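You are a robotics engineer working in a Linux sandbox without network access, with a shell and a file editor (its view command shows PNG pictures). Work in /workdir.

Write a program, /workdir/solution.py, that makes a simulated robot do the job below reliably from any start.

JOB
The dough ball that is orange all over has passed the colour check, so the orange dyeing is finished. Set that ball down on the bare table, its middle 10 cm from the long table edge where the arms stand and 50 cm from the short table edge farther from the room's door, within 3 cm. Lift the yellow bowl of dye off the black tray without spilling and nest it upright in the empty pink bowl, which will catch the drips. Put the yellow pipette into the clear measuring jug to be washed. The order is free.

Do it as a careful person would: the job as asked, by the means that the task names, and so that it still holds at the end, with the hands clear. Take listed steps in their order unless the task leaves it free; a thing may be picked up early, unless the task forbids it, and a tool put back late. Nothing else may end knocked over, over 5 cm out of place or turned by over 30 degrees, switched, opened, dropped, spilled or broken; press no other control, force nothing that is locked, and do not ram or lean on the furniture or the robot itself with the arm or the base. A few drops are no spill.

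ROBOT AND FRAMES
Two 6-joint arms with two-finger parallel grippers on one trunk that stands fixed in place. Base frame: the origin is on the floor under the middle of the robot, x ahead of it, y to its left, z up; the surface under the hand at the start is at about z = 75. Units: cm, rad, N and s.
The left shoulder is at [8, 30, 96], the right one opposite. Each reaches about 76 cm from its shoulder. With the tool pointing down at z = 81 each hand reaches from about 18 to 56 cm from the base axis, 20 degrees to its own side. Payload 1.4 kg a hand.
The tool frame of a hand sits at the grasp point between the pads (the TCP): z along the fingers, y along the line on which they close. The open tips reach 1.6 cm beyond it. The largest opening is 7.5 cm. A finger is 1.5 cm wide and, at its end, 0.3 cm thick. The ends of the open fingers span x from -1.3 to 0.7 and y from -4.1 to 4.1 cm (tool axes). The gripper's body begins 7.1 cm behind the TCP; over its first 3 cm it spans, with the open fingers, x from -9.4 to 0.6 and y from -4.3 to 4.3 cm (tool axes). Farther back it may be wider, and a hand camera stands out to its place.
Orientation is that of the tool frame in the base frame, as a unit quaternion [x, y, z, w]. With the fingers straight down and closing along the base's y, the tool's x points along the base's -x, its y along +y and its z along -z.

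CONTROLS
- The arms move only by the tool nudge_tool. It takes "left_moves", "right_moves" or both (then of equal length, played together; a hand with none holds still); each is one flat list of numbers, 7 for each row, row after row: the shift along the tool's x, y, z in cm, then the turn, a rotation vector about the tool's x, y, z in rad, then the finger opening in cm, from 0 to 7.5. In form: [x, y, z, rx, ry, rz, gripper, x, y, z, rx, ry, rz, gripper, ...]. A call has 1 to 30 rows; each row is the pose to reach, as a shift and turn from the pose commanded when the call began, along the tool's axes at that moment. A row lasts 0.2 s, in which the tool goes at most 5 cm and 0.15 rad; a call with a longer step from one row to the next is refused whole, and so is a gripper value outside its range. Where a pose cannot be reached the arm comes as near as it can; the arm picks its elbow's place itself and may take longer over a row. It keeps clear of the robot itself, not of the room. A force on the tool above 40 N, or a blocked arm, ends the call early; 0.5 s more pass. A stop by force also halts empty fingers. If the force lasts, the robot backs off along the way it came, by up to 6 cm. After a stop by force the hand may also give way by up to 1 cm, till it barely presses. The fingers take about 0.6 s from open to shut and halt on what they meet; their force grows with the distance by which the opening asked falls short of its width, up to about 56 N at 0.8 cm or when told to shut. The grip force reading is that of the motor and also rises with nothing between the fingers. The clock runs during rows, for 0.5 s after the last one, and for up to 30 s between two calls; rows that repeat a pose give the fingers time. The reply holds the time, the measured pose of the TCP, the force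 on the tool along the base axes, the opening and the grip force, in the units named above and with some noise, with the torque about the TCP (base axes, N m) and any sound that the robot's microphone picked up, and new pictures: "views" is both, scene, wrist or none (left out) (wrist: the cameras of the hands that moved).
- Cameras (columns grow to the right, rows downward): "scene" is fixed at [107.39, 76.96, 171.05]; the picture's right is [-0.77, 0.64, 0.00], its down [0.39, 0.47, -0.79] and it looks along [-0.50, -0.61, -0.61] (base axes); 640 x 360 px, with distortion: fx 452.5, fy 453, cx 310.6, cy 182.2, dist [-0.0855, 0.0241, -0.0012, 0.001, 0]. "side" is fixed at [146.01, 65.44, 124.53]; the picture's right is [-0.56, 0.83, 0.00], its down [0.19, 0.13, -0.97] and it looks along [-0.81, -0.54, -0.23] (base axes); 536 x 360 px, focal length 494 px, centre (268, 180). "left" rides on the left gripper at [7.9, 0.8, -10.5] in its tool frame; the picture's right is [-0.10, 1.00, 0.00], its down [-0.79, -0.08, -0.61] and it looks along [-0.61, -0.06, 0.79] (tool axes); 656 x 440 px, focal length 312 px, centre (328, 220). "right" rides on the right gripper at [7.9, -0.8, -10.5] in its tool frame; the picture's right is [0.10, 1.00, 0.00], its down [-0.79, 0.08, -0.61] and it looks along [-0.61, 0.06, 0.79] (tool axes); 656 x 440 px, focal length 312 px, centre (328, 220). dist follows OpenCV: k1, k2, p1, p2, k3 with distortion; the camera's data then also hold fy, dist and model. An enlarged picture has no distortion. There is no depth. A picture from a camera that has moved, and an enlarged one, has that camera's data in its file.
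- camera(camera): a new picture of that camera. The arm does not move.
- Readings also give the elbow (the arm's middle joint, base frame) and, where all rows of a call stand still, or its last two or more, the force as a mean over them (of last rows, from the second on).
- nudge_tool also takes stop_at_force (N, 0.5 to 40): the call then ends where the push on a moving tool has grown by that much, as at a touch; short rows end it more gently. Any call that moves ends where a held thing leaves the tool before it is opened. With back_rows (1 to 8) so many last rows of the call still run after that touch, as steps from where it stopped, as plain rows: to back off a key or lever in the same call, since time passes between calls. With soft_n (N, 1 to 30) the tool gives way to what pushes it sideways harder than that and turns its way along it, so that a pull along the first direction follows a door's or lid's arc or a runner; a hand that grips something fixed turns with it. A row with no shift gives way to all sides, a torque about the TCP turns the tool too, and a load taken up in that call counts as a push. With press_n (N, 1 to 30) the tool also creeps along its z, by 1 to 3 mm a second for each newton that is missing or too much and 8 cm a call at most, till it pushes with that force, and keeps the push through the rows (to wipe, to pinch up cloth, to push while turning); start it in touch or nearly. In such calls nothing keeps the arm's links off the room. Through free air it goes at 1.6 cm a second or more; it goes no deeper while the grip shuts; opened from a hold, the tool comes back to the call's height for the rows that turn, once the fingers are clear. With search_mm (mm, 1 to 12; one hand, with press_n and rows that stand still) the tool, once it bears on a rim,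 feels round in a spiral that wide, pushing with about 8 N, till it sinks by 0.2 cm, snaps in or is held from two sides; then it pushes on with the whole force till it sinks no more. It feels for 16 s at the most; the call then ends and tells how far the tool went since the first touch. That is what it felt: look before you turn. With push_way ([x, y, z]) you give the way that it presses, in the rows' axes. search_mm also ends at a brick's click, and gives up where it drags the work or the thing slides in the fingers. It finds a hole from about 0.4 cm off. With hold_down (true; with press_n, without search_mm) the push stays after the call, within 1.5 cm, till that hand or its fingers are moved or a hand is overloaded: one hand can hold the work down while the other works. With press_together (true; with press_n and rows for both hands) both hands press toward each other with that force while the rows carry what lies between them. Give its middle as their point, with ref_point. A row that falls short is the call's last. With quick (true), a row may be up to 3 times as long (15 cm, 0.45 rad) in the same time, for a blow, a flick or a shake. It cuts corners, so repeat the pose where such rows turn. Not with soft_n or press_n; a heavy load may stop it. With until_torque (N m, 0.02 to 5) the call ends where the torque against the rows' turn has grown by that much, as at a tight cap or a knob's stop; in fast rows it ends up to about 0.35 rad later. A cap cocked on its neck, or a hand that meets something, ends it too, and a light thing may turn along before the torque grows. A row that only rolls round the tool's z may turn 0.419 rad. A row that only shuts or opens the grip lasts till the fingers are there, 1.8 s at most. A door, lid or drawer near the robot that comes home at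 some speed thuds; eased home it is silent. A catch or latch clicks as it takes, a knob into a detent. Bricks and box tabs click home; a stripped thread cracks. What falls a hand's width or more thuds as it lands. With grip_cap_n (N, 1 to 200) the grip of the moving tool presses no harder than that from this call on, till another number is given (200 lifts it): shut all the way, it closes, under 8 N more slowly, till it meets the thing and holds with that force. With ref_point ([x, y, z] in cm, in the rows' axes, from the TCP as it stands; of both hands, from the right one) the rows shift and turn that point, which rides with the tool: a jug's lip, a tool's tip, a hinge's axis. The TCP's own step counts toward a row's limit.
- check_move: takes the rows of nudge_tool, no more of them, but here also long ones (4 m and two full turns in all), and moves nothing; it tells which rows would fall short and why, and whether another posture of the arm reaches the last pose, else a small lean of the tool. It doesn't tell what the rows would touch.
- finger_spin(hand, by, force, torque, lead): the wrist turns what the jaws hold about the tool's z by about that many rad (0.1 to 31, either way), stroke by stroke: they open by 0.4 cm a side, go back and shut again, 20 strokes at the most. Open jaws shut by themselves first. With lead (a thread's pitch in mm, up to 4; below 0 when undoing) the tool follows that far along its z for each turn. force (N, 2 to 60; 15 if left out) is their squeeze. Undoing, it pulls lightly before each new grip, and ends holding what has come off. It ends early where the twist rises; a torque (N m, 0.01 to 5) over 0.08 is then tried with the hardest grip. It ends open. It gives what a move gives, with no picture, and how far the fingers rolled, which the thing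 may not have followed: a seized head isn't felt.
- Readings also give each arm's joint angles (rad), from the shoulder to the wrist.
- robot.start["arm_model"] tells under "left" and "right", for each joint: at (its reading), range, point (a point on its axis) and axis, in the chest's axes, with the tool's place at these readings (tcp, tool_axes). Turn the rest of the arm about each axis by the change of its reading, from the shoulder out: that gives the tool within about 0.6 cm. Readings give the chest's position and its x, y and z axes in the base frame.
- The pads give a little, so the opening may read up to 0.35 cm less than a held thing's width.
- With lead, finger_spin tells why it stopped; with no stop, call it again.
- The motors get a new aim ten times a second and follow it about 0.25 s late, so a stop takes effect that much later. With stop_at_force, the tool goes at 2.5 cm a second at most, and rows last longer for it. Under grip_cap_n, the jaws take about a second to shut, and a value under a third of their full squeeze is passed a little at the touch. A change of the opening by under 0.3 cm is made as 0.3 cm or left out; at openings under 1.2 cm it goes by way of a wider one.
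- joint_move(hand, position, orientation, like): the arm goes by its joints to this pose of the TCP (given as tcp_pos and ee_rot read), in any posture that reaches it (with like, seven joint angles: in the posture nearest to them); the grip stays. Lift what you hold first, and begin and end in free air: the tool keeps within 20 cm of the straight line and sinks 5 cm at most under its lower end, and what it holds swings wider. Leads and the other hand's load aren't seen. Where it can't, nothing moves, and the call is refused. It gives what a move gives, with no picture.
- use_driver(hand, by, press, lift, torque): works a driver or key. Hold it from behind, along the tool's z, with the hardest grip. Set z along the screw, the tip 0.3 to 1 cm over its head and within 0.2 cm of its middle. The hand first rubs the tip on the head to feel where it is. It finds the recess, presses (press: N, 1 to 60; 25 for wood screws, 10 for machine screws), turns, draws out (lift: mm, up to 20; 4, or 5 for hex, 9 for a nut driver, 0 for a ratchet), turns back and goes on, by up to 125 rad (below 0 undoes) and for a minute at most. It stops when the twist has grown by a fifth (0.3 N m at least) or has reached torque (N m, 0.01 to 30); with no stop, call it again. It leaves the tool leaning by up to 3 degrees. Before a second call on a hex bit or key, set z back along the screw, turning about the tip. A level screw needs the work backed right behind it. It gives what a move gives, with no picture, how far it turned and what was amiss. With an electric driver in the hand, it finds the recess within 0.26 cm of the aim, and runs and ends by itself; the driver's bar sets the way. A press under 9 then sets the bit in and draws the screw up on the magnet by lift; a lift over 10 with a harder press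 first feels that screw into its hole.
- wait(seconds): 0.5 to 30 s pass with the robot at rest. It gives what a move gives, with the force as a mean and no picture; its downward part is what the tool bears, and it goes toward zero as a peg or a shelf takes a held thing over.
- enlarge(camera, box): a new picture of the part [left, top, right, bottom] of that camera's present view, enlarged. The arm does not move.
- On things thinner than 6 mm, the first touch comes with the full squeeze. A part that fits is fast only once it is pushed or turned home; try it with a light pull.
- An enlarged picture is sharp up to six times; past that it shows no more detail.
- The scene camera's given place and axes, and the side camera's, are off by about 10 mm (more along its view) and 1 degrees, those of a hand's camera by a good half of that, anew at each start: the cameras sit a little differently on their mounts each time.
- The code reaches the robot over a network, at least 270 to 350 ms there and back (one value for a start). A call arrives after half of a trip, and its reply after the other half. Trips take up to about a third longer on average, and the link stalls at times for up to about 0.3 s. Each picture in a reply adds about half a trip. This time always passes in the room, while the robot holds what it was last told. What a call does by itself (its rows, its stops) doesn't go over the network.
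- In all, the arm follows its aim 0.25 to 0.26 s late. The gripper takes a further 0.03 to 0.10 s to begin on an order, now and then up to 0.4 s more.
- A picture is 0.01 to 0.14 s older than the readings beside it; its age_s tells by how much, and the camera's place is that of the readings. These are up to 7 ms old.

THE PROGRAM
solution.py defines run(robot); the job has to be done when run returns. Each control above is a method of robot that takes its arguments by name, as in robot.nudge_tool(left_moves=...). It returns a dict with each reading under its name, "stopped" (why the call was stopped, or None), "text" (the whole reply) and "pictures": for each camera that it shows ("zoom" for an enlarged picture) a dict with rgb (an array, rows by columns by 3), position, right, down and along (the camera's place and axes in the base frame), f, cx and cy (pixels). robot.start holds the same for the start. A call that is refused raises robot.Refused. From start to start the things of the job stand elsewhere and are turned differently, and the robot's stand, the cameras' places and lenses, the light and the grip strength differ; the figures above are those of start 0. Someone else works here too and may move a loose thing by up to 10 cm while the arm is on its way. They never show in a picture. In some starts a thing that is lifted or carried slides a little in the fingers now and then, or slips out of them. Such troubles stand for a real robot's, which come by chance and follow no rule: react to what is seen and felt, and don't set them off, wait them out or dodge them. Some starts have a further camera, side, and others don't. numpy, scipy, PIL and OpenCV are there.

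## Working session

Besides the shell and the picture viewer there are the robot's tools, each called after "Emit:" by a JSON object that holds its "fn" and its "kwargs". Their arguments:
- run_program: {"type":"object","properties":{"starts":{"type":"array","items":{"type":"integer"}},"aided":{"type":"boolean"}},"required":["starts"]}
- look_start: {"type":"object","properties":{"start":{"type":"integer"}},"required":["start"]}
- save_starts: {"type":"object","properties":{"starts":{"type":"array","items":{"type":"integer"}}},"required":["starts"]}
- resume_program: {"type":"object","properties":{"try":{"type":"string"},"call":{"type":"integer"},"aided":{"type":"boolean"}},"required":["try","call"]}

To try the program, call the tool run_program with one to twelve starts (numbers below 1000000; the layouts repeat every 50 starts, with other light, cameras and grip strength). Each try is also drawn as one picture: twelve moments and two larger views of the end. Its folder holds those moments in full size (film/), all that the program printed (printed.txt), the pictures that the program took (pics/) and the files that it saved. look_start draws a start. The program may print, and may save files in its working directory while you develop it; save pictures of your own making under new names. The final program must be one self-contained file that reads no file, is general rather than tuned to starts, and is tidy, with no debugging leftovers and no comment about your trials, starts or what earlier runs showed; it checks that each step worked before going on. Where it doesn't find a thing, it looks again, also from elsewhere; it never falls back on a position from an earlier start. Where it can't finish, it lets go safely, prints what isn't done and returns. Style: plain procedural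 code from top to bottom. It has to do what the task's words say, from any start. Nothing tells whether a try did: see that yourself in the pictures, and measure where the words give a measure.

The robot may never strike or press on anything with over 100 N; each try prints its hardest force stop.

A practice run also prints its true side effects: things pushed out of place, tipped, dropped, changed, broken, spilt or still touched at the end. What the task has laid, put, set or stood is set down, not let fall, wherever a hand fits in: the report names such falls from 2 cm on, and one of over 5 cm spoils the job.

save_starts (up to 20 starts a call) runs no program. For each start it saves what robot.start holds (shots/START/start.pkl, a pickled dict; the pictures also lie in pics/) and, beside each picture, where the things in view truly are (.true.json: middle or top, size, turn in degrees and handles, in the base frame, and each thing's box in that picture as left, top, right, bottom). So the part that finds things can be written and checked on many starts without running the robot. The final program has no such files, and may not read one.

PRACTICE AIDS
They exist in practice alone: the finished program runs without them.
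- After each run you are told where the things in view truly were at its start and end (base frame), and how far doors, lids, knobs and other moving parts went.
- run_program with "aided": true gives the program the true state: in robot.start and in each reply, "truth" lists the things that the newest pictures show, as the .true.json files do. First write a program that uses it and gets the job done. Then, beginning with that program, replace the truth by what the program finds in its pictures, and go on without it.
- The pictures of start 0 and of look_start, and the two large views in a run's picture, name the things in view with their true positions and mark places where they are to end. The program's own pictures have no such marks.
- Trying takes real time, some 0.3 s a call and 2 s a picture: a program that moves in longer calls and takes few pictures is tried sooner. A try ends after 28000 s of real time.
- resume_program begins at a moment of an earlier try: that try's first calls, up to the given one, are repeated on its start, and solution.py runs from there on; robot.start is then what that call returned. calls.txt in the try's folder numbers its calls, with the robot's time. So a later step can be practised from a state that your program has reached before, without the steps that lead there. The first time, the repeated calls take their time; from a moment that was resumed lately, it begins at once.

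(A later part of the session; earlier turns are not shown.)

```bash
cd /workdir; cat src/40_plan.py src/45_look.py
```

```text
# ---------------------------------------------------------------- planning

LEAST_EASE, ENOUGH_EASE = 0.6, 2.0
HOVER = 7.0
PIPETTE_OPENING, BOWL_OPENING = 3.0, 3.0
PINCH_DEPTH = 2.2


def obstacles(w, *left_out):
    """All that stands on the table, but for the named things."""
    return cKDTree(np.vstack([w.clutter] + [outline_of(name, thing) for name, thing in w.things.items()
                                            if name not in left_out]))


def table_spots(w, step):
    """A grid over the part of the table that lies before the robot."""
    inward, along = combinations(np.arange(4.0, 24.0, step), np.arange(-36.0, 36.0, step))
    return w.table.corner + inward[:, None] * w.table.inward + (along - dot(w.table.corner, w.table.along))[:, None] * w.table.along


def options(**columns):
    return SimpleNamespace(**columns)


def ball_grasps(arm, middle):
    swerve, tilt = combinations(np.arange(-60, 61, 10), np.arange(10, 51, 5))
    frame = tool_frame(heading_to(arm.hand, middle) + swerve, tilt)
    return options(tcp=middle - frame @ [-0.3, 0.0, 0.3], frame=frame, opening=WIDE,
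                   cost=0.012 * tilt + 0.003 * abs(swerve))


def bowl_grasps(arm, middle):
    """Pinches of the near rim, the fingers along the wall."""
    swerve, extra, lean, roll = combinations(np.arange(-90, 91, 15), [0, 4, 8, 12], np.arange(-40, 41, 10), [-90, 90])
    heading = heading_to(arm.hand, middle) + swerve
    slope = np.degrees(np.arctan2(BOWL_RIM - BOWL_FOOT, BOWL_HEIGHT))
    frame = tool_frame(heading, slope + extra, roll) @ turn([0, 1, 0], lean)
    tips = middle + BOWL_HEIGHT * UP - (BOWL_RIM - 0.1) * level(heading) + PINCH_DEPTH * tool_frame(heading, slope)[..., 2]
    return options(tcp=tips - frame @ [0.0, 0.0, 1.6], frame=frame, opening=BOWL_OPENING,
                   cost=0.05 * extra + 0.012 * abs(lean) + 0.001 * abs(swerve))


def stem_poses(hand, point, heading, tilt, lean):
    """Fingertips on the table astride the stem, tilted along it toward the heading and leaning across it."""
    frame = turn(UP, heading) @ turn([1, 0, 0], lean) @ tool_frame(180, -tilt)
    tips = placed(hand_outline(hand, 0.8)[:6], np.zeros((len(frame), 3)), frame)
    return at_height(point - frame @ [-0.4, 0.0, 1.2], -tips[..., 2].min(axis=1)), frame


def carrying_grasps(arm, pipette):
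    """Grasps of the pipette's stem near its balance point."""
    flip, tilt, lean = combinations([0, 180], np.arange(-50, 31, 5), [-10, -5, 0, 5, 10])
    tcp, frame = stem_poses(arm.hand, pipette.middle, pipette.heading + flip, tilt, lean)
    return options(tcp=tcp, frame=frame, opening=PIPETTE_OPENING, cost=0.01 * abs(tilt) + 0.05 * abs(lean))


def hanging_grasps(arm, middle, heading, tilt, lean):
    """Grasps near the pipette's thin end, from which the bulb hangs down once the hand is tilted."""
    tcp, frame = stem_poses(arm.hand, middle - 3.6 * level(heading), heading, tilt, lean)
    return options(tcp=tcp, frame=frame, opening=PIPETTE_OPENING, cost=0.04 * (35 - tilt) + 0.05 * abs(lean))


def grasp_ease(arm, grasps, things):
    poses = [(grasps.tcp, grasps.frame), (grasps.tcp + HOVER * UP, grasps.frame)]
    return np.minimum(ease_of(arm, poses, grasps.opening, things), ENOUGH_EASE)


def plan_transfer(w, arm, name, grasps, places, things):
    """The best pair of a grasp and a place for this arm, or None if no pair will do."""
    thing, spin = w.things[name], turn(UP, places.turn)
    take, plan = grasp_ease(arm, grasps, things), None
    for i in np.argsort(grasps.cost - take):
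        if take[i] < LEAST_EASE or plan and take[i] - grasps.cost[i] - places.cost.min() < plan.score + 0.1:
            continue
        puts = options(tcp=places.middle + spin @ (grasps.tcp[i] - thing.middle), frame=spin @ grasps.frame[i],
                       opening=grasps.opening)
        ease = np.minimum(grasp_ease(arm, puts, things), take[i])
        score = ease - grasps.cost[i] - places.cost
        j = np.argmax(np.where(ease < LEAST_EASE, -np.inf, score))
        if ease[j] >= LEAST_EASE and (plan is None or score[j] > plan.score):
            plan = SimpleNamespace(arm=arm, thing=thing, tcp=grasps.tcp[i], frame=grasps.frame[i], score=score[j],
                                   opening=grasps.opening, place=places.middle[j], turn=places.turn[j])
    return plan


def round_places(middles, cost=0.0):
    """Places for a round thing, which may be set down turned any way."""
    middles = np.atleast_2d(middles)
    index, angle = combinations(np.arange(len(middles)), np.arange(-90, 91, 15))
    index = index.astype(int)
    return options(middle=middles[index], turn=angle, cost=np.resize(cost, len(middles))[index] + 0.002 * abs(angle))


def plan_ball(w):
    """Straight to the ball's place if an arm reaches both, else to a free spot nearer to that place."""
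    ball, things = w.things["ball"], obstacles(w, "ball")
    goal = at_height(w.target, 0.93 * BALL_RADIUS)
    spots = at_height(table_spots(w, 3.0), 0.93 * BALL_RADIUS)
    spots = spots[(gap_to(things, at_height(spots, 1.0)[:, None]) > 3.9) & (inside_edge(w, spots) > 6)]
    spots = spots[apart(spots, goal) < apart(ball.middle, goal) - 8]
    cost = 0.04 * np.max([apart(spots, arm_base(hand)) for hand in SIDE], axis=0)
    for places in (round_places(goal), round_places(spots[np.argsort(cost)[:12]], np.sort(cost)[:12])):
        plan = len(places.turn) and best_of(plan_transfer(w, arm, "ball", ball_grasps(arm, ball.middle), places, things)
                                            for arm in w.arms)
        if plan:
            return plan
    return None


def plan_bowl(w):
    places = round_places(w.things["pink"].middle + NESTED_RISE * UP)
    things = obstacles(w, "yellow", "pink")
    return best_of(plan_transfer(w, arm, "yellow", bowl_grasps(arm, w.things["yellow"].middle), places, things)
                   for arm in w.arms)


def plan_nesting(w, arm):
    """The turn of the hand, as near as may be to its present one, with which the held bowl goes into the pink one."""
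    angle = np.arange(-120, 121, 5.0)
    frame = turn(UP, angle) @ arm.held.taken_at[1]
    tcp = at_height(w.things["pink"].middle, NESTED_RISE) - frame @ arm.held.middle
    ease = grasp_ease(arm, options(tcp=tcp, frame=frame, opening=BOWL_OPENING), obstacles(w, "pink"))
    swept = np.array([angle_between(one, tool_pose(arm)[1]) for one in frame])
    return frame[np.argmax(ease - 0.004 * swept)] if ease.max() > 0.3 else None


def plan_insertion(w, arm, end, axis):
    """How to stand a held pipette in the jug, given its lower end and its axis in tool axes."""
    jug, things = w.things["jug"].middle, obstacles(w, "pipette")
    swerve, tilt, ahead, short = combinations(np.arange(-20, 21, 10), np.arange(25, 76, 5), np.arange(-4, 3.1), [0, 0.7, 1.4, 2.5])
    heading = heading_to(arm.hand, jug) + swerve
    frame = tool_frame(heading, tilt)
    low = at_height(jug + ahead[:, None] * level(heading), 0.6 + short)
    tcp = low - frame @ end
    ease = ease_of(arm, [(tcp, frame)], 2.4, things)
    wall = np.minimum(JUG_RIM - apart(low - PIPETTE_LENGTH * frame @ axis, jug), JUG_FOOT - abs(ahead)) - 0.6
    ease = np.minimum(ease, wall)
    score = np.minimum(ease, 1.8) - 0.3 * short - 0.002 * abs(swerve) + 0.5 * (frame @ axis)[:, 2]
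    for i in np.argsort(-score)[:60]:
        frames = tool_frame(heading[i], tilt[i] + np.arange(0, 46, 5))
        above = at_height(jug + min(ahead[i], 0) / 2 * level(heading[i]), JUG_HEIGHT + 2.5) - frames @ end
        for k in np.flatnonzero((reach_margin(arm, above, frames) > 0.5) & (ease[i] > LEAST_EASE)):
            way = [np.array(part) for part in zip(*path(arm, (above[k], frames[k]), (tcp[i], frame[i]), 12.0))]
            if room(arm, *way, 2.4, things).min() > ease[i] - 0.3 and reach_margin(arm, *way).min() > 0:
                return SimpleNamespace(above=(above[k], frames[k]), inside=(tcp[i], frame[i]), score=score[i])
    return None


def plan_washing(w, arm):
    """A grasp of the pipette with which this arm can stand it in the jug."""
    pipette = w.things["pipette"]
    tilt, lean = combinations([25, 30, 35], [-10, -5, 0, 5, 10])
    grasps = hanging_grasps(arm, pipette.middle, np.full(len(tilt), pipette.heading), tilt, lean)
    ease = grasp_ease(arm, grasps, obstacles(w, "pipette"))
    i = np.argmax(np.where(ease < 1.0, -np.inf, ease - grasps.cost))
    axis = level(pipette.heading)
    end = (pipette.middle + PIPETTE_LENGTH / 2 * axis - grasps.tcp[i]) @ grasps.frame[i]
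    if ease[i] < 1.0 or plan_insertion(w, arm, end, axis @ grasps.frame[i]) is None:
        return None
    return SimpleNamespace(arm=arm, thing=pipette, tcp=grasps.tcp[i], frame=grasps.frame[i],
                           opening=grasps.opening, end=end, axis=axis @ grasps.frame[i])


def plan_relaying(w, washer):
    """How to lay the pipette where the washing arm can take it the right way."""
    pipette, things = w.things["pipette"], obstacles(w, "pipette")
    spots = table_spots(w, 2.0)
    index, heading = combinations(np.arange(len(spots)), np.arange(0, 360, 10))
    middle = at_height(spots[index.astype(int)], pipette.middle[2] - TABLE_Z)
    body = middle[:, None] + np.linspace(-0.5, 0.5, 9)[:, None] * PIPETTE_LENGTH * level(heading)[:, None]
    free = np.minimum(gap_to(things, body) - 1.0, inside_edge(w, body).min(axis=1))
    middle, heading, free = middle[free > 1.2], heading[free > 1.2], free[free > 1.2]
    ease = grasp_ease(washer, hanging_grasps(washer, middle, heading, np.full(len(heading), 25.0), 0 * heading), things)
    cost = 0.02 * apart(middle, pipette.middle) - 0.5 * np.minimum(free, 3.0) - ease
    good = [i for i in np.argsort(cost) if ease[i] > 1.5][:150]
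    if not good:
        return None
    places = options(middle=middle[good], turn=wrapped(heading[good] - pipette.heading), cost=cost[good])
    return best_of(plan_transfer(w, arm, "pipette", carrying_grasps(arm, pipette), places, things) for arm in w.arms)


# ---------------------------------------------------------------- looking around

NAMES = ("jug", "yellow", "pink", "ball", "pipette")
VANTAGES = {"left": [(10, 27, 25, 8), (-30, 32, 27, 10), (-22, 44, 25, 15), (5, 42, 25, 15)],
            "right": [(0, 27, 27, 8), (35, 32, 27, 10), (25, 44, 25, 15), (-5, 42, 25, 15),
                      (-45, 42, 25, 15), (-35, 28, 25, 10)]}
NEAR, AFAR = 14.0, 34.0


def survey(w):
    """Look over the table with both hands, calibrate on it, and find its edges and all that is on it."""
    views = []
    for arm in w.arms:
        rise(arm, 9.0, 10.0)
    for swerve in (0, -10):
        for arm in w.arms:
            for heading, *rest in VANTAGES[arm.hand]:
                move(arm, *lookout(arm.hand, heading + swerve, *rest), 14.0)
                views.append(look(arm))
            move(arm, *resting_pose(arm), 14.0)
            own = [view for view in views if view.arm is arm]
            calibrate_mount(arm, own)
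            calibrate_colours(arm, own)
        views = [developed(view) for view in views]
        for reach in (10.0, 1.5):
            calibrate_joints(w.arms, views, reach)
        w.table = find_table(views)
        for name in NAMES:
            thing = find_jug(views) if name == "jug" else best_of([find(w, view, name) for view in views])
            if thing:
                w.things[name] = thing
        if w.table and len(w.things) == len(NAMES):
            break
    if w.table:
        w.target = w.table.corner + FROM_LONG_EDGE * w.table.inward + FROM_SHORT_EDGE * w.table.along
        w.clutter = find_clutter(w, views)


def see(w, arm, name, view=None):
    """Note where the named thing shows, and whatever else has been moved; tell whether that thing shows."""
    view = view or look(arm)
    for holder in w.arms:
        if holder.held:
            tcp, frame = tool_pose(holder)
            view.hidden |= grown(filled(view, project(view, tcp + holder.held.outline @ frame.T)), 8)
    shows = False
    for other in NAMES:
        thing = find(w, view, other) if other == name or other in w.things else None
        if thing and (other == name or thing.score > 0.6 and 2.5 < apart(thing.middle, w.things[other].middle) < 13):
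            w.things[other] = thing
            shows |= other == name
    return shows


def by_nearness(w, point):
    return sorted(w.arms, key=lambda arm: apart(point, arm_base(arm.hand)))


def other_arm(w, arm):
    return next(other for other in w.arms if other is not arm)


def make_way(w, arm):
    """Get the other arm out of this one's way."""
    park(other_arm(w, arm), obstacles(w))


def face(w, arm, point, standoff):
    """Bring a hand's camera to bear on a point, the hand about this far short of it."""
    distance = apart(point, arm_base(arm.hand))
    out = np.clip(distance - standoff, 24.0, 48.0)
    extra = np.clip(distance - out - NEAR, 0.0, 25.0)
    pose = lookout(arm.hand, heading_to(arm.hand, point), out, 21 + 0.25 * extra, 12 + 0.6 * extra)
    if not arm.held:
        arm.opening = WIDE
    travel(arm, *pose, obstacles(w), 10.0 if arm.held else 14.0)


def watch(w, busy, name):
    """Look at a thing with the arm that is not busy with it, from a safe distance."""
    arm = other_arm(w, busy)
    face(w, arm, w.things[name].middle, AFAR)
    return see(w, arm, name)


def look_for(w, name):
    """Look for a thing where it last was, with either hand, and then all over the table."""
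    for arm in by_nearness(w, w.things[name].middle) if name in w.things else []:
        make_way(w, arm)
        face(w, arm, w.things[name].middle, NEAR)
        if see(w, arm, name):
            return True
    for arm in w.arms:
        make_way(w, arm)
        arm.opening = WIDE
        for vantage in VANTAGES[arm.hand]:
            travel(arm, *lookout(arm.hand, *vantage), obstacles(w))
            if see(w, arm, name):
                return True
    return False
```

```bash
cd /workdir; cat src/50_job.py src/90_dev.py; cat tools/build.sh tools/summ.py tools/dev.py
```

```text
# ---------------------------------------------------------------- taking and setting down

GRIP_FORCE = {"ball": 4.5, "pipette": 10.0, "yellow": 6.0}
GRIP_WIDTH = {"ball": (4.0, 6.0), "pipette": (0.25, 1.6), "yellow": (0.15, 1.0)}
RELEASE_OPENING = {"ball": WIDE, "pipette": 2.4, "yellow": 2.0}
FULL_GRIP = 200.0


def way_back(name, frame):
    """The direction in which the hand comes to a thing and leaves it."""
    return UP if name == "pipette" else unit(UP - frame[:, 2])


def close_in(w, name, plan):
    """Come down on a thing, looking twice more; the grasp as last seen, or None if things have been moved."""
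    arm, tcp, frame = plan.arm, plan.tcp, plan.frame
    make_way(w, arm)
    for distance, opening, speed in [(9.0, WIDE, 14.0), (4.2, plan.opening, 6.0)]:
        arm.opening = opening
        travel(arm, tcp + distance * way_back(name, frame), frame, obstacles(w), speed)
        shows, thing = see(w, arm, name), w.things[name]
        turned = wrapped(thing.heading - plan.thing.heading)
        tcp, frame = thing.middle + turn(UP, turned) @ (plan.tcp - plan.thing.middle), turn(UP, turned) @ plan.frame
        if (not shows or apart(thing.middle, plan.thing.middle) > 2.0 or abs(turned) > 12
                or room(arm, tcp[None], frame[None], plan.opening, obstacles(w, name, "pink"))[0] < 0.1):
            rise(arm, 5.0)
            return None
    return tcp, frame


def grip(w, name, arm, tcp, frame):
    """Shut the fingers on a thing at this grasp, and tell whether they have it."""
    set_fingers(arm, 0.0, 8, grip_cap_n=GRIP_FORCE[name])
    if not GRIP_WIDTH[name][0] < finger_gap(arm) < GRIP_WIDTH[name][1]:
        back_off(arm, name)
        return False
    if name == "yellow":
        set_fingers(arm, 0.0, 4, grip_cap_n=FULL_GRIP)
    arm.held = in_hand(name, w.things.pop(name), tcp, frame, gap=finger_gap(arm), taken_at=tool_pose(arm))
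    return True


def in_hand(name, thing, tcp, frame, **more):
    """A held thing, in tool axes."""
    return SimpleNamespace(name=name, middle=(thing.middle - tcp) @ frame, axis=level(thing.heading) @ frame,
                           outline=(outline_of(name, thing) - tcp) @ frame, **more)


def back_off(arm, name):
    """Open the fingers and draw them clear of a thing."""
    set_fingers(arm, RELEASE_OPENING[name], 5)
    tcp, frame = tool_pose(arm)
    move(arm, tcp + 3.0 * way_back(name, frame), frame, 3.0)
    rise(arm, 5.0)


def note_let_go(w, arm):
    """The hand no longer holds its thing, which should now lie right below it."""
    (tcp, frame), held, arm.held = tool_pose(arm), arm.held, None
    w.things[held.name] = new_thing(at_height(tcp + frame @ held.middle, RESTING_HEIGHT[held.name]),
                                    bearing(frame @ held.axis))


def set_down(w, arm, tcp, frame, speed=7.0):
    """Carry the held thing to where it touches down with the tool at this pose, and let go of it."""
    name = arm.held.name
    travel(arm, tcp + 3.0 * UP, frame, obstacles(w), speed)
    settle(arm, tcp + 1.2 * UP, frame, 4.0)
    move(arm, tcp - 0.4 * UP, frame, 2.0, touching=True)
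    relax(arm)
    note_let_go(w, arm)
    back_off(arm, name)


def free_hands(w):
    """Put back whatever is still held, and lift the hands clear."""
    for arm in w.arms:
        if arm.held and not holds(arm):
            w.bowl_dropped |= arm.held.name == "yellow"
            note_let_go(w, arm)
        if arm.held:
            make_way(w, arm)
            set_down(w, arm, *arm.held.taken_at, 5.0)
        elif tool_pose(arm)[0][2] < TABLE_Z + 18:
            arm.sag = np.zeros(6)
            set_fingers(arm, min(finger_gap(arm) + 2.0, WIDE))
            rise(arm, HOVER)


# ---------------------------------------------------------------- the pipette

def take_pipette(w, plan):
    grasp = close_in(w, "pipette", plan)
    if grasp is None:
        return False
    arm, (tcp, frame) = plan.arm, grasp
    settle(arm, tcp + 1.2 * UP, frame)
    move(arm, tcp - 0.6 * UP, frame, 2.0, touching=True)
    relax(arm)
    if not grip(w, "pipette", arm, tcp, frame):
        return False
    rise(arm, 4.0)
    return True


def stand_in_jug(w, arm):
    """Lower the held pipette into the jug, once the other hand's camera has seen that the jug is still there."""
    end = arm.held.middle + PIPETTE_LENGTH / 2 * arm.held.axis
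    for _ in range(3):
        make_way(w, arm)
        face(w, arm, w.things["jug"].middle, NEAR)
        if not see(w, arm, "jug") and not watch(w, arm, "jug"):
            break
        jug, way = w.things["jug"], plan_insertion(w, arm, end, arm.held.axis)
        if way is None:
            break
        travel(arm, *way.above, obstacles(w), 10.0)
        settle(arm, *way.above)
        if watch(w, arm, "jug") and apart(w.things["jug"].middle, jug.middle) > 1.5:
            continue
        w.things["jug"] = jug
        move(arm, *way.inside, 5.0, touching=True)
        arm.held = None
        set_fingers(arm, RELEASE_OPENING["pipette"], 5)
        move(arm, *way.above, 6.0)
        return
    free_hands(w)


def handle_pipette(w):
    """Stand the pipette in the jug, or first lay it where the arm nearer to the jug can take it the right way."""
    if not ("jug" in w.things or look_for(w, "jug")) or not look_for(w, "pipette"):
        return w.things.pop("pipette", None) is not None
    washer = by_nearness(w, w.things["jug"].middle)[0]
    plan = plan_washing(w, washer)
    if plan:
        if take_pipette(w, plan):
            stand_in_jug(w, washer)
        return True
    plan = plan_relaying(w, washer)
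    if plan and take_pipette(w, plan):
        frame = turn(UP, plan.turn) @ plan.frame
        set_down(w, plan.arm, plan.place - frame @ plan.arm.held.middle, frame, 9.0)
    return plan is not None


def pipette_done(w):
    """Whether the pipette shows in the jug from two sides, or from one and nowhere else."""
    if "pipette" in w.things or "jug" not in w.things:
        return False
    sides = []
    for arm in by_nearness(w, w.things["jug"].middle)[::-1]:
        make_way(w, arm)
        face(w, arm, w.things["jug"].middle, NEAR)
        view = look(arm)
        see(w, arm, "jug", view)
        sides.append(in_jug(view, w.things["jug"]))
    return all(sides) or any(sides) and not look_for(w, "pipette")


# ---------------------------------------------------------------- the ball

def handle_ball(w):
    """Set the ball down at its place, or first where the other arm can reach it."""
    plan = "ball" in w.things and plan_ball(w)
    grasp = plan and close_in(w, "ball", plan)
    if grasp:
        arm, frame = plan.arm, turn(UP, plan.turn) @ plan.frame
        settle(arm, *grasp, 4.0)
        w.ball_set_down = False
        if grip(w, "ball", arm, *tool_pose(arm)):
            rise(arm, 3.0, 4.0)
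            set_down(w, arm, plan.place - frame @ arm.held.middle, frame)
            w.ball_set_down = True
    return bool(plan)


def ball_done(w):
    return look_for(w, "ball") and w.ball_set_down and apart(w.things["ball"].middle, w.target) < 1.3


# ---------------------------------------------------------------- the bowl

def lift_bowl(arm):
    """Take up the full bowl's weight, which bends the arm down and in, and lift it straight up."""
    tcp, frame = tool_pose(arm)
    outward = level(heading_to(arm.hand, tcp))
    arm.sag += np.concatenate([0.7 * outward + 1.2 * UP, np.radians(2.2) * np.cross(outward, UP)])
    move(arm, tcp + 2.0 * UP, frame, 2.0)


def look_past_bowl(w, arm):
    """See how the held bowl hangs, and tell whether the pink bowl shows."""
    view, held = look(arm), arm.held
    bowl = track(view, "yellow", view.hidden, view.tcp + view.frame @ held.middle, (0.4, 0.6, 2.0))
    if bowl and bowl.cover > 0.4:
        arm.held = in_hand("yellow", bowl, view.tcp, view.frame, gap=held.gap, taken_at=held.taken_at)
    return see(w, arm, "pink", view)


def over_pink(w, arm, frame, height):
    """The pose at which the held bowl's foot is this high over the middle of the pink bowl."""
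    return at_height(w.things["pink"].middle, height) - frame @ arm.held.middle, frame


def nest_bowl(w, arm):
    """Line the held bowl up over the pink one by sight, and lower it in."""
    for _ in range(5):
        frame = plan_nesting(w, arm)
        if frame is None:
            break
        travel(arm, *over_pink(w, arm, frame, BOWL_HEIGHT + 2.3), obstacles(w), 6.0)
        settle(arm, *over_pink(w, arm, frame, BOWL_HEIGHT + 2.3), 3.0)
        if not look_past_bowl(w, arm) and not watch(w, arm, "pink"):
            break
        if apart(tool_pose(arm)[0], over_pink(w, arm, frame, 0.0)[0]) > 0.8:
            continue
        entered = over_pink(w, arm, frame, BOWL_HEIGHT - 1.5)
        move(arm, *entered, 3.0, touching=True)
        if tool_pose(arm)[0][2] > entered[0][2] + 0.8:
            rise(arm, 3.0, 3.0)
            continue
        tcp = over_pink(w, arm, frame, NESTED_RISE)[0]
        tips = tcp + hand_outline(arm.hand, arm.held.gap)[:6] @ frame.T
        move(arm, tcp + max(TABLE_Z + BOWL_HEIGHT - 0.2 - tips[:, 2].min(), 0.0) * UP, frame, 2.0, touching=True)
        relax(arm)
        arm.held = None
        w.things["yellow"] = new_thing(at_height(w.things["pink"].middle, NESTED_RISE))
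        back_off(arm, "yellow")
        return
    free_hands(w)


def handle_bowl(w):
    plan = look_for(w, "pink") and look_for(w, "yellow") and plan_bowl(w)
    grasp = plan and close_in(w, "yellow", plan)
    if grasp:
        settle(plan.arm, *grasp, 3.0)
        if grip(w, "yellow", plan.arm, *grasp):
            lift_bowl(plan.arm)
            look_past_bowl(w, plan.arm)
            nest_bowl(w, plan.arm)
    return bool(plan)


def bowl_done(w):
    """Whether the yellow bowl stands upright at the pink one's place, raised on it, with pink showing below."""
    yellow, pink = w.things.get("yellow"), w.things.get("pink")
    if not (yellow and pink) or apart(yellow.middle, pink.middle) > BOWL_RIM:
        return False
    for arm in by_nearness(w, pink.middle):
        make_way(w, arm)
        face(w, arm, yellow.middle, NEAR)
        view = look(arm)
        upper = track(view, "yellow", view.hidden, at_height(yellow.middle, NESTED_RISE), (2.0, 0.5, 5.0))
        lower = upper and track(view, "pink", view.hidden | grown(upper.silhouette, 2), at_height(upper.middle, 0.0), (2.0, 0.2, 0.5))
        if lower and apart(upper.middle, lower.middle) < 1.5 and upper.axis[2] > np.cos(np.radians(12)):
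            w.things.update(yellow=upper, pink=lower)
            return True
    return False


# ---------------------------------------------------------------- the job

STEPS = [("the pipette is not in the jug", handle_pipette, pipette_done),
         ("the orange ball is not at its place", handle_ball, ball_done),
         ("the yellow bowl is not nested in the pink one", handle_bowl, bowl_done)]
ATTEMPTS = 6


def guarded(w, action, after_stop):
    """What the action tells; if a move is cut short, get the hands free and tell after_stop."""
    for retry in range(4):
        try:
            if not retry:
                return action(w)
            free_hands(w)
            break
        except (Stopped, w.robot.Refused) as reason:
            print("A move was cut short:", reason)
    return after_stop


def carry_out(w, handle, done):
    """Repeat a step until a look shows that it is done, or there is no way left to do it."""
    for _ in range(ATTEMPTS):
        if guarded(w, done, False):
            return True
        if not guarded(w, handle, True):
            break
    return guarded(w, done, False)


def park_both(w):
    for arm in w.arms:
        park(arm, obstacles(w))


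def run(robot):
    w = SimpleNamespace(robot=robot, arms=[new_arm(robot, hand) for hand in SIDE], things={},
                        table=None, clutter=None, ball_set_down=False, bowl_dropped=False)
    guarded(w, survey, None)
    if w.clutter is None:
        print("Nothing is done: the table's edges were not found.")
        return
    for _, handle, done in STEPS:
        carry_out(w, handle, done)
    left_over = [words for words, handle, done in STEPS if not carry_out(w, handle, done)]
    if w.bowl_dropped:
        left_over.append("the yellow bowl slipped out of the fingers, so dye may be spilled")
    guarded(w, park_both, None)
    print("Not done: " + "; ".join(left_over) + "." if left_over else "All three steps are done.")
# ---------------------------------------------------------------- development wrapper
import pickle, sys, time, traceback
SPY = None
class Spy:
    def __init__(s, robot):
        s.r = robot; s.start = robot.start; s.Refused = robot.Refused; s.n = 0; s.keep = []; s.log = open('log.txt', 'w'); s.t = {}; s.w = None
        pickle.dump(dict(robot.start), open('start.pkl', 'wb')); s.note(robot.start)
    def say(s, *a):
        s.log.write(' '.join(str(np.round(x, 2)) if isinstance(x, (np.ndarray, float)) else str(x) for x in a) + '\n'); s.log.flush()
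    def note(s, r):
        for t in r.get('truth', []):
            n = t['name']; c = np.array(t['centre'], float)
            if n == 'plastic bowl': n = 'yellow' if t['size'][0] > 11.75 else 'pink'
            if n not in ('yellow', 'pink', 'all-orange dough ball', 'yellow pipette', 'measuring jug') or c[1] > 55: continue
            if n not in s.t or np.linalg.norm(s.t[n] - c) > 0.25: s.say('      TRUE', n, c, t.get('yaw'), t.get('tilt') or ''); s.t[n] = c
    def __getattr__(s, name):
        def call(**kw):
            chain = '>'.join(f.name for f in traceback.extract_stack()[:-1] if f.filename.endswith('solution.py') and f.name not in ('run', 'send', 'follow', 'g', 'guarded', 'carry_out', '<listcomp>', 'look', 'spied_follow'))
            r = getattr(s.r, name)(**kw); s.n += 1
            hand = 'left' if 'left_moves' in kw or kw.get('camera') == 'left' else 'right'
            if name == 'nudge_tool':
                rows = np.reshape(kw[hand + '_moves'], (-1, 7)); P, R = read_pose(r, hand); q, D = joints_of(hand, P, R)
                extra = [l for l in r['text'].split('\n') if not l.startswith(('time', 'left_', 'right_', 'chest', 'left joints', 'right joints', 'stopped'))]
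                s.say(s.n, r['time'], hand[0], chain, len(rows), P.round(1), 'D%.1f' % D, 't%.0f' % np.degrees(np.arccos(-R[2, 2])), 'r%.0f' % q[5], 'F', np.round(r[hand + '_force']).astype(int), 'gap', r[hand + '_finger_gap'], r[hand + '_grasp_force'], r['stopped'] or '', extra or '')
            else: s.say(s.n, r.get('time'), name, kw.get('camera'), chain)
            s.note(r)
            if r.get('pictures'):
                arm = [a for a in s.w.arms if a.hand == hand][0]
                s.keep.append(dict({k: v for k, v in r.items() if k != 'pictures'}, n=s.n, chain=chain, play=arm.play.copy(), things={k: (v.middle, v.heading) for k, v in s.w.things.items()}, held=arm.held and vars(arm.held).copy(), pictures={c: {k: v for k, v in p.items() if k != 'rgb'} for c, p in r['pictures'].items()}))
            return r
        return call
_run, _follow = run, follow
def spied_follow(arm, poses, touching=False):
    _follow(arm, poses, touching); P, R = tool_pose(arm)
    if np.linalg.norm(P - poses[-1][0]) > 0.35 or touching: SPY.say('         miss', (P - poses[-1][0]).round(1), '%.1f' % angle_between(R, poses[-1][1]), 'sag', arm.sag[:3].round(1))
follow = spied_follow
_settle = settle
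def settle(arm, tcp, frame, *a):
    _settle(arm, tcp, frame, *a); P, R = tool_pose(arm); SPY.say('         settled', (P - tcp).round(2), '%.1f' % angle_between(R, frame), 'at', P)
def _brief(p):
    if not isinstance(p, SimpleNamespace): return p if not isinstance(p, np.ndarray) else 'frame'
    return ' '.join('%s=%s' % (k, v.hand if k == 'arm' else np.round(v, 2)) for k, v in vars(p).items() if k in ('arm', 'tcp', 'score', 'place', 'turn', 'middle', 'cover', 'fill') or k == 'heading' and v)
def _spy_on(name):
    f = globals()[name]
    def g(*a, **k):
        if name == 'survey': SPY.w = a[0]
        w = SPY.w; t = time.process_time(); before = dict(w.things); p = f(*a, **k)
        if name == 'survey':
            SPY.say('   SURVEY %.0fs' % (time.process_time() - t), w.table and w.target, *[x.error.round(1) for x in w.arms])
            pickle.dump(([(x.mount, x.error, x.balance, x.shift) for x in w.arms], w.table, w.clutter), open('survey.pkl', 'wb'))
        elif name == 'see': SPY.say('   SEE', a[2], p) if not p else None
        elif name == 'look_past_bowl': SPY.say('   HELD', a[1].held.middle, 'foot', tool_pose(a[1])[0] + tool_pose(a[1])[1] @ a[1].held.middle)
        else: SPY.say('   ' + name.upper(), _brief(p))
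        if name in ('survey', 'see', 'bowl_done'):
            for n, v in w.things.items():
                if before.get(n) is not v: SPY.say('   SEEN' if name != 'see' or n == a[2] else '   MOVED', n, _brief(v))
        return p
    globals()[name] = g
for _n in ('plan_ball', 'plan_bowl', 'plan_washing', 'plan_relaying', 'plan_insertion', 'plan_nesting', 'survey', 'see', 'in_jug', 'look_past_bowl', 'pipette_done', 'ball_done', 'bowl_done'): _spy_on(_n)
STEPS = [(a, b, globals()[c.__name__]) for a, b, c in STEPS]
def run(robot):
    global SPY
    np.set_printoptions(suppress=True); SPY = Spy(robot)
    try: _run(SPY)
    finally: pickle.dump(SPY.keep, open('log.pkl', 'wb'))
#!/bin/sh
cd /workdir/src
PARTS="00_head.py 10_kin.py 20_move.py 30a.py 30b.py 40_plan.py 45_look.py 50_job.py"
[ "$1" = dev ] && PARTS="$PARTS 90_dev.py"
python3 - $PARTS <<'PY'
import sys
open('/workdir/solution.py','w').write('\n\n\n'.join(open(f).read().strip('\n') for f in sys.argv[1:])+'\n')
PY
python3 -m py_compile ../solution.py && wc -l ../solution.py
import sys,re,glob,numpy as np
np.set_printoptions(precision=1,suppress=True,linewidth=200)
def vec(s): return np.array([float(x) for x in s.split()])
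NM={'all-orange dough ball':'ball','yellow pipette':'pipette','measuring jug':'jug'}
for d in sorted(glob.glob('/workdir/runs/%s_*'%sys.argv[1])):
    T={};T0={};errs={};out=[];sett=[];tilt=0;calls=0;fmax=0
    for l in open(d+'/log.txt'):
        m=re.match(r'\s+TRUE (.*?) \[(.*?)\] (\S+) ?(\S*)',l)
        if m:
            n=NM.get(m[1],m[1]); T[n]=vec(m[2]); T0.setdefault(n,T[n])
            if n=='jug': T[n]=T[n]-1.5*np.array([np.cos(np.radians(float(m[3]))),np.sin(np.radians(float(m[3]))),0])
            if n=='yellow' and m[4]: tilt=max(tilt,float(m[4]))
        m=re.match(r'\s+(SEEN|MOVED) (\w+) middle=\[(.*?)\]',l)
        if m and m[2] in T: errs.setdefault(m[2],[]).append(np.linalg.norm((vec(m[3])-T[m[2]])[:2]))
        if m and m[1]=='MOVED': out.append('MOVED '+m[2])
        m=re.match(r'\s+SURVEY (\S+) \[(.*?)\]',l)
        if m and 'ball' in T0: out.append('target%s'%(vec(m[2])-T0['ball']-[-13,-42,0])[:2])
        m=re.match(r'\s+settled \[(.*?)\]',l)
        if m: sett.append(np.linalg.norm(vec(m[1])))
        m=re.match(r'\s+SEE (\w+) False',l)
        if m and not last.endswith('handle_bowl>look_past_bowl\n'): out.append('no-'+m[1])
        m=re.match(r'\s+PLAN_(\w+) (.*)',l)
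        if m and m[1] in('BALL','BOWL','RELAYING','WASHING') : out.append(m[1][:4].lower()+':'+(m[2][4]+(re.search(r'score=(\S+)',m[2])[1] if 'score' in m[2] else '') if m[2].startswith('arm') else '-'))
        if m and m[1] in('NESTING','INSERTION') and m[2].strip()=='None': out.append('NO-'+m[1])
        if 'IN_JUG False' in l: out.append('not-in-jug')
        if 'stopped' in l: out.append('STOP(%s)'%l.split()[3].replace('handle_',''))
        if 'out of reach' in l: out.append('REACH')
        if 'grip>back_off>set_f' in l: out.append('MISSED')
        if re.match(r'\d',l): last=l
    print(d.split('/')[-1],' '.join(out),'| err',' '.join('%s%.1f'%(k[:3],max(v)) for k,v in errs.items()),'| settle %.2f'%max(sett+[0]),'tilt',tilt,'pink moved',(T['pink']-T0['pink'])[:2] if T else '','yz',T['yellow'][2] if T else '')
import sys,time; sys.path.insert(0,'/workdir/tools')
import lib, numpy as np, pickle, glob, os
from mont import mont
np.set_printoptions(precision=2,suppress=True,linewidth=220)
for f in ['00_head','10_kin','20_move']+sorted(os.path.basename(x)[:-3] for x in glob.glob('/workdir/src/30[a-z].py'))+['40_plan']: exec(compile(open(f'/workdir/src/{f}.py').read(),f,'exec'))
exec(open('/workdir/src/30_truth.py').read().split('SURVEY =')[0])
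import re
def load(run):
    s=int(run.split('start')[1]); st=lib.start(s%50) if s%50<40 else lib.start(0); robot=SimpleNamespace(start=st)
    if os.path.exists(f'/workdir/runs/{run}/start.pkl'): robot.start=pickle.load(open(f'/workdir/runs/{run}/start.pkl','rb'))
    w=SimpleNamespace(arms=[new_arm(robot,h) for h in SIDE],things={},run=run); w.arm=dict(zip(SIDE,w.arms))
    w.pics=[x for x in lib.runpics(run) if x[1] in SIDE]
    gaps={}; g={'l':7.5,'r':7.5}
    for l in open(f'/workdir/runs/{run}/log.txt'):
        m=re.match(r'(\d+) \S+ ([lr]) .* gap (\S+)',l)
        if m: g[m[2]]=float(m[3])
        m=re.match(r'(\d+) \S+ camera ([lr])',l)
        if m: gaps[int(m[1])]=g[m[2]]
    for r,c,p,f in w.pics: r['gap']=gaps[r['n']]
    T=sum((lib.truth(s%50,c) for c in ('scene','left','right')),[]) if s%50<40 else None
    w.true=SimpleNamespace(things={})
    if T: true_world(w.true,T)
    return w
def mkview(w,k):
    r,c,p,f=w.pics[k]; arm=w.arm[c]
    def pose(p):
        A=lambda p: Rotation.from_matrix(np.column_stack([p['right'],p['down'],p['along']])).as_matrix()
        st=arm.robot.start['pictures'][c]; t0,f0=read_pose(arm.robot.start,c); fr=A(p)@(f0.T@A(st)).T
        return np.array(p['position'])-fr@((st['position']-t0)@f0),fr
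    t,fr=pose(p); prev=[x for x in w.pics[:k] if x[1]==c]; q0=joints_of(c,*(pose(prev[-1][2]) if prev else read_pose(arm.robot.start,c)))[0]
    arm.play=r.get('play',-np.clip(joints_of(c,t,fr)[0]-q0,-1,1)*np.array([.15,0,0,0,0,0]))
    arm.reply={c+'_finger_gap':r['gap'],c+'_tcp_pos':t,c+'_ee_rot':Rotation.from_matrix(fr).as_quat()}; v=view_of(arm,p); v.read=(t,fr)
    v.name=f.split('/')[-3][4:]+'/'+f.split('/')[-1][:5]; v.chain=r['chain']; v.truth=true_things(r.get('truth',[])); v.all=r.get('truth',[]); return v
def calibrated(run,cache=True):
    w=load(run); w.views=[mkview(w,k) for k in range(len(w.pics)) if w.pics[k][0]['chain'].startswith('survey')]
    f=f'/workdir/runs/{run}/cal2.pkl'
    if cache and os.path.exists(f):
        A,V=pickle.load(open(f,'rb'))
        for a,x in zip(w.arms,A): a.mount,a.error,a.balance,a.shift=x
        for v,x in zip(w.views,V): aimed(developed(v),x)
        return w
    for a in w.arms: calibrate_mount(a,[v for v in w.views if v.arm is a]); calibrate_colours(a,[v for v in w.views if v.arm is a])
    for v in w.views: developed(v)
    for reach in (10,1.5): w.links=calibrate_joints(w.arms,w.views,reach)
    pickle.dump(([(a.mount,a.error,a.balance,a.shift) for a in w.arms],[joints_of(v.arm.hand,v.tcp-v.arm.shift,v.frame)[0]-v.joints-v.arm.error for v in w.views]),open(f,'wb'))
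    return w
def rv(R): return np.degrees(Rotation.from_matrix(R).as_rotvec())
def bgr(v): return np.ascontiguousarray((v.rgb[...,::-1]*255).astype(np.uint8))
def dots(im,px,col=(0,255,0),r=1):
    for p in np.reshape(px,(-1,2)):
        if np.all(np.abs(p)<3000): cv2.circle(im,(int(round(p[0])),int(round(p[1]))),r,col,-1)
RUNS=[os.path.basename(x) for x in sorted(glob.glob('/workdir/runs/00[78]_*'))]
```

```bash
cd /workdir; sed -n 1,200p runs/011_start7/log.txt | grep -n -v "miss" | sed -n 20,70p | cut -c1-220; ls runs/011_start7/pics | head -40; grep -n -B6 -A6 "SEE ball False" runs/011_start13/log.txt | cut -c1-200
```

```text
20:15 None camera right survey
21:16 34.0 r survey>move 11 [ 46.  -11.3 100.1] D49.2 t15 r0 F [-7 -3 -3] gap 7.5 0.2  
22:17 None camera right survey
23:18 38.5 r survey>move 16 [ 47.9 -33.9 100. ] D47.4 t15 r-0 F [-1  1  0] gap 7.5 0.1  
24:19 None camera right survey
25:20 43.7 r survey>move 19 [ 35.7 -59.7 100. ] D47.4 t15 r0 F [-5  5 -3] gap 7.5 0.0  
26:21 None camera right survey
27:22 47.4 r survey>move 12 [ 28.9 -46.1 100. ] D38.6 t10 r-0 F [ 2 -2  2] gap 7.5 0.0  
28:23 None camera right survey
29:24 50.4 r survey>move 8 [ 30.5 -38.8  99. ] D36.4 t10 r0 F [ 3 -2  2] gap 7.5 0.0  
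30:   SURVEY 21s [ 55.4  -21.45  75.  ] [ 0.1 -0.   0.3 -0.9 -0.5  2.2] [-0.2 -0.6 -0.4 -4.5  0.3 -4.5]
31:   SEEN jug middle=[ 69.  -19.9  75. ] score=0.71
32:   SEEN yellow middle=[70.76  8.84 75.06] cover=0.78 fill=0.89 score=0.69
33:   SEEN pink middle=[51.29 36.49 74.75] cover=0.89 fill=0.96 score=0.86
34:   SEEN ball middle=[67.97 19.67 77.54] cover=0.89 fill=0.88 score=0.78
35:   SEEN pipette middle=[53.47 -3.76 75.5 ] heading=-87.38 score=0.97
36:   PIPETTE_DONE False
37:25 75.5 r handle_pipette>look_for>face>travel 19 [40.6 -9.5 96.4] D43.0 t17 r5 F [-3 -2 -2] gap 7.5 0.0  
38:26 None camera right handle_pipette>look_for>see
39:   SEEN pipette middle=[53.46 -3.36 75.5 ] heading=-88.5 score=0.92
40:   PLAN_WASHING None
41:   PLAN_RELAYING arm=left tcp=[53.43 -2.23 76.63] score=3.93 place=[ 53.4 -10.   75.5] turn=38.5
42:27 82.1 r handle_pipette>take_pipette>close_in>make_way>park>travel 20 [ 30.2 -39.8  99.6] D35.3 t16 r2 F [ 1  1 -1] gap 7.5 0.0  
43:28 89.0 l handle_pipette>take_pipette>close_in>travel 30 [50.1  3.2 87.4] D44.4 t40 r40 F [-11   5   0] gap 7.5 0.0  
44:29 92.0 l handle_pipette>take_pipette>close_in>travel 11 [53.3 -2.3 85.6] D48.7 t45 r51 F [-2  2  0] gap 7.5 0.1  
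45:30 None camera left handle_pipette>take_pipette>close_in>see
46:   SEE pipette False
47:31 96.0 l handle_pipette>take_pipette>close_in>rise>move 10 [53.3 -2.4 90.6] D50.1 t45 r51 F [-4  1  0] gap 7.5 0.1  
48:   PIPETTE_DONE False
49:32 102.9 l handle_pipette>look_for>make_way>park>travel 30 [33.9 32.9 97.6] D35.9 t14 r1 F [3 0 1] gap 7.5 0.0  
50:33 106.1 l handle_pipette>look_for>make_way>park>travel 12 [30.4 39.2 99.2] D36.5 t11 r-2 F [ 0 -1 -2] gap 7.5 0.1  
51:34 111.0 r handle_pipette>look_for>face>travel 20 [40.7 -9.2 96.4] D43.2 t17 r5 F [-4 -3 -2] gap 7.5 0.0  
52:35 None camera right handle_pipette>look_for>see
53:   SEEN pipette middle=[53.48 -3.37 75.5 ] heading=-88.37 score=0.92
54:   PLAN_WASHING None
55:   PLAN_RELAYING arm=left tcp=[53.45 -2.24 76.63] score=3.92 place=[ 53.4 -10.   75.5] turn=38.37
56:36 117.5 r handle_pipette>take_pipette>close_in>make_way>park>travel 20 [ 30.3 -39.8  99.4] D35.3 t16 r2 F [ 0  1 -2] gap 7.5 0.0  
57:37 124.4 l handle_pipette>take_pipette>close_in>travel 30 [49.6  4.2 87.6] D43.6 t39 r38 F [2 0 0] gap 7.5 0.1  
58:38 127.6 l handle_pipette>take_pipette>close_in>travel 12 [53.2 -2.2 85.5] D48.6 t45 r51 F [-7  3 -1] gap 7.5 0.1  
59:39 None camera left handle_pipette>take_pipette>close_in>see
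60:   SEE pipette False
61:40 131.5 l handle_pipette>take_pipette>close_in>rise>move 10 [53.1 -2.3 90.4] D49.9 t45 r50 F [-7  3 -1] gap 7.5 0.1  
62:   PIPETTE_DONE False
63:41 138.4 l handle_pipette>look_for>make_way>park>travel 30 [34.  32.6 97.6] D35.9 t14 r1 F [4 0 1] gap 7.5 0.1  
64:42 141.6 l handle_pipette>look_for>make_way>park>travel 12 [30.5 39.1 99.1] D36.5 t11 r-2 F [-1 -1 -3] gap 7.5 0.0  
65:43 146.5 r handle_pipette>look_for>face>travel 20 [40.8 -9.2 96.3] D43.2 t17 r6 F [-3 -2  0] gap 7.5 0.0  
66:44 None camera right handle_pipette>look_for>see
67:   SEEN pipette middle=[53.48 -3.38 75.5 ] heading=-88.53 score=0.93
68:   PLAN_WASHING None
69:   PLAN_RELAYING arm=left tcp=[53.45 -2.25 76.63] score=3.91 place=[ 53.4 -10.   75.5] turn=38.53
70:45 153.0 r handle_pipette>take_pipette>close_in>make_way>park>travel 20 [ 30.2 -39.8  99.5] D35.2 t16 r2 F [1 1 0] gap 7.5 0.0  
000_left.json
000_left.png
000_right.json
000_right.png
000_scene.json
000_scene.png
000_side.json
000_side.png
005_left.json
005_left.png
008_left.json
008_left.png
010_left.json
010_left.png
013_left.json
013_left.png
017_right.json
017_right.png
019_right.json
019_right.png
022_right.json
022_right.png
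024_right.json
024_right.png
027_right.json
027_right.png
029_right.json
029_right.png
034_right.json
034_right.png
040_left.json
040_left.png
048_right.json
048_right.png
054_left.json
054_left.png
061_right.json
061_right.png
067_left.json
067_left.png
133-   PLAN_BALL arm=left tcp=[62.55 19.7  77.62] score=0.11 place=[ 50.4  -22.05  77.37] turn=-45.0
134-78 233.6 l handle_ball>close_in>travel 23 [58.3 18.7 86.8] D36.9 t53 r-16 F [-1  1  1] gap 7.5 0.0  
135-79 None camera left handle_ball>close_in>see
136-   SEEN ball middle=[63.25 19.78 77.69] cover=0.72 fill=0.69 score=0.5
137-80 237.3 l handle_ball>close_in>travel 10 [60.8 19.2 82.8] D38.3 t54 r-16 F [-5  1  2] gap 7.5 0.0  
138-81 None camera left handle_ball>close_in>see
139:   SEE ball False
140-82 240.8 l handle_ball>close_in>rise>move 10 [60.8 19.3 87.7] D39.2 t53 r-16 F [ 0 -1 -3] gap 7.5 0.0  
141-83 246.2 l ball_done>look_for>face>travel 23 [49.6 22.2 96.2] D46.9 t16 r1 F [-6  0 -3] gap 7.5 0.1  
142-84 None camera left ball_done>look_for>see
143-   SEEN ball middle=[62.97 19.85 77.69] cover=0.94 fill=0.84 score=0.8
144-   BALL_DONE False
145-   PLAN_BALL arm=left tcp=[62.55 19.77 77.65] score=0.19 place=[ 50.4  -22.05  77.37] turn=-45.0
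146-85 252.7 l handle_ball>close_in>travel 23 [58.2 18.8 86.5] D36.9 t53 r-17 F [-2  1  0] gap 7.5 0.1  
147-         miss [-0.2  0.1 -0.3] 0.4 sag [ 0.1 -0.   0.2]
148-86 None camera left handle_ball>close_in>see
149-   SEEN ball middle=[63.27 19.78 77.69] cover=0.72 fill=0.67 score=0.48
150-87 256.1 l handle_ball>close_in>travel 9 [60.8 19.1 82.7] D38.4 t53 r-16 F [-5  1  1] gap 7.5 0.1  
151-88 None camera left handle_ball>close_in>see
152:   SEE ball False
153-89 259.6 l handle_ball>close_in>rise>move 10 [60.8 19.2 87.7] D39.3 t53 r-16 F [ 0  0 -3] gap 7.5 0.0  
154-90 265.1 l ball_done>look_for>face>travel 23 [49.4 22.1 96.5] D46.8 t16 r1 F [-6  1 -3] gap 7.5 0.0  
155-91 None camera left ball_done>look_for>see
156-   SEEN ball middle=[62.99 19.77 77.69] cover=0.94 fill=0.85 score=0.8
157-   BALL_DONE False
158-   PLAN_BALL arm=left tcp=[62.58 19.7  77.65] score=0.13 place=[ 50.4  -22.05  77.37] turn=-45.0
```

```bash
cd /workdir; cat tools/lib.py tools/mont.py tools/plans.py; ls runs; ls shots | head -50
```

```text
import json,pickle,cv2,numpy as np,os,glob
from scipy.spatial.transform import Rotation as Rot
def loadpic(path):
    p=json.load(open(path[:-4]+'.json'))
    for k in ('position','right','down','along','dist'):
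        if k in p: p[k]=np.array(p[k],float)
    p['rgb']=cv2.imread(path)[:,:,::-1].copy()
    return p
def proj(p,X):
    d=np.atleast_2d(np.array(X,float))-p['position']
    z=d@p['along']; x=d@p['right']/z; y=d@p['down']/z
    if 'dist' in p:
        k1,k2,p1,p2,k3=p['dist']; r2=x*x+y*y; s=1+k1*r2+k2*r2**2+k3*r2**3
        x,y=x*s+2*p1*x*y+p2*(r2+2*x*x), y*s+p1*(r2+2*y*y)+2*p2*x*y
    return np.c_[x*p['f']+p['cx'],y*p.get('fy',p['f'])+p['cy']]
def truth(s,cam='scene'):
    return json.load(open(f'/workdir/shots/{s}/pics/000_{cam}.true.json'))['things']
def start(s):
    return pickle.load(open(f'/workdir/shots/{s}/start.pkl','rb'))
def ortho(p,z,x0,x1,y0,y1,S=10):
    xs,ys=np.meshgrid(np.arange(x0*S,x1*S)/S,np.arange(y0*S,y1*S)/S,indexing='ij')
    P=np.c_[xs.ravel(),ys.ravel(),np.full(xs.size,float(z))]
    uv=(proj(p,P)-0.5).astype(np.float32); uv[(P-p['position'])@p['along']<1]=-1
    return cv2.remap(p['rgb'],uv[:,0].reshape(xs.shape),uv[:,1].reshape(xs.shape),cv2.INTER_LINEAR)
def grid(im,x0,x1,y0,y1,S=10,step=5):
    im=im.copy()
    for x in range(x0,x1,step):
        for y in range(y0,y1,step): cv2.circle(im,((y-y0)*S,(x-x0)*S),1,(0,255,0),-1)
        cv2.putText(im,str(x),(0,(x-x0)*S+4),0,0.35,(255,255,255))
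    for y in range(y0,y1,10): cv2.putText(im,str(y),((y-y0)*S,im.shape[0]-3),0,0.35,(255,255,255))
    return im
def runpics(run):
    """[(reply, camera name, picture dict with rgb, file)] of a dev run"""
    log=pickle.load(open(f'/workdir/runs/{run}/log.pkl','rb')); files=[f for f in sorted(glob.glob(f'/workdir/runs/{run}/pics/*.png')) if '/000_' not in f]
    out=[]; k=0
    for r in log:
        for c,p in r['pictures'].items():
            f=files[k]; k+=1; assert f.endswith(c+'.png'),(f,c)
            out.append((r,c,dict(p,rgb=cv2.imread(f)[:,:,::-1].copy()),f))
    return out
import sys, cv2, numpy as np
def mont(files, out, cols=3, scale=1.0, labels=None):
    ims=[]
    for i,f in enumerate(files):
        im=cv2.imread(f) if isinstance(f,str) else f.copy()
        if im is None: im=np.zeros((100,100,3),np.uint8)
        if scale!=1: im=cv2.resize(im,None,fx=scale,fy=scale,interpolation=cv2.INTER_AREA if scale<1 else cv2.INTER_CUBIC)
        lab=labels[i] if labels else (f[-30:] if isinstance(f,str) else str(i))
        cv2.putText(im,lab,(3,14),cv2.FONT_HERSHEY_SIMPLEX,0.45,(0,255,255),1)
        ims.append(im)
    h=max(i.shape[0] for i in ims); w=max(i.shape[1] for i in ims)
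    rows=(len(ims)+cols-1)//cols
    M=np.zeros((rows*h,cols*w,3),np.uint8)
    for k,im in enumerate(ims):
        r,c=divmod(k,cols); M[r*h:r*h+im.shape[0],c*w:c*w+im.shape[1]]=im
    cv2.imwrite(out,M)
if __name__=='__main__':
    mont(sys.argv[4:],sys.argv[1],int(sys.argv[2]),float(sys.argv[3]))
import sys,time; sys.path.insert(0,'/workdir/tools')
import lib, numpy as np
np.set_printoptions(precision=1,suppress=True,linewidth=200)
for f in ('00_head','10_kin','20_move','30_truth','40_plan'): exec(open(f'/workdir/src/{f}.py').read())
def world(s):
    st=lib.start(s); robot=SimpleNamespace(start=st)
    w=SimpleNamespace(arms=[new_arm(robot,h) for h in SIDE],things={})
    T=[]
    for c in ('scene','left','right'): T+=lib.truth(s,c)
    true_world(w,T); return w
def tl(F): return round(np.degrees(np.arccos(min(1,-F[2,2]))))
if __name__=='__main__':
  for s in map(int,sys.argv[1:]):
    w=world(s); t=time.time()
    if len(w.things)<5: print(s,'missing',list(w.things)); continue
    p=w.things['pipette']; out=f'{s} off {w.corner[:2]-[40,-72]} pip {p.middle[:2]} {p.heading:.0f}: '
    pl=plan_washing(w,w.arms[1])
    if not pl:
        r=plan_relaying(w,w.arms[1])
        if r:
            out+=f'relay {r.arm.hand[0]} t{tl(r.frame)} {r.place[:2]} {wrapped(p.heading+r.turn):.0f} s{r.score:.1f} '
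            w.things['pipette']=SimpleNamespace(middle=r.place,heading=p.heading+r.turn); pl=plan_washing(w,w.arms[1])
        else: out+='NO RELAY '
    if pl:
        i=plan_insertion(w,pl.arm,pl.end,pl.axis); low=i.inside[0]+i.inside[1]@pl.end
        out+=f'wash t{tl(pl.frame)} in t{tl(i.inside[1])}/{tl(i.above[1])} low{low-w.things["jug"].middle} s{i.score:.1f}'
    else: out+='NO WASH'
    out+=f' ({time.time()-t:.1f}s)'; t=time.time(); del w.things['pipette']
    for k in range(3):
        b=plan_ball(w)
        if not b: out+=' NO BALL'; break
        out+=f' | ball {b.arm.hand[0]} t{tl(b.frame)} {b.place[:2]} s{b.score:.1f}'; w.things['ball']=SimpleNamespace(middle=b.place,heading=0)
        if apart(b.place,w.target)<0.1: break
    out+=f' ({time.time()-t:.1f}s)'; t=time.time()
    b=plan_bowl(w); out+=f' | bowl t{tl(b.frame)} turn{b.turn:.0f} s{b.score:.1f}' if b else ' NO BOWL'
    print(out+f' ({time.time()-t:.1f}s)',flush=True)
003_start0
004_start0
004_start3
005_start0
006_start0
006_start9
007_start0
007_start6
008_start11
008_start18
008_start2
008_start25
008_start27
008_start30
008_start5
008_start9
009_start0
009_start11
010_start11
011_start1
011_start10
011_start12
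011_start13
011_start3
011_start4
011_start7
011_start8
0
1
10
11
12
13
14
15
16
17
18
19
2
20
21
22
23
24
25
26
27
28
29
3
30
31
32
33
34
35
36
37
38
39
4
5
6
7
8
9
```

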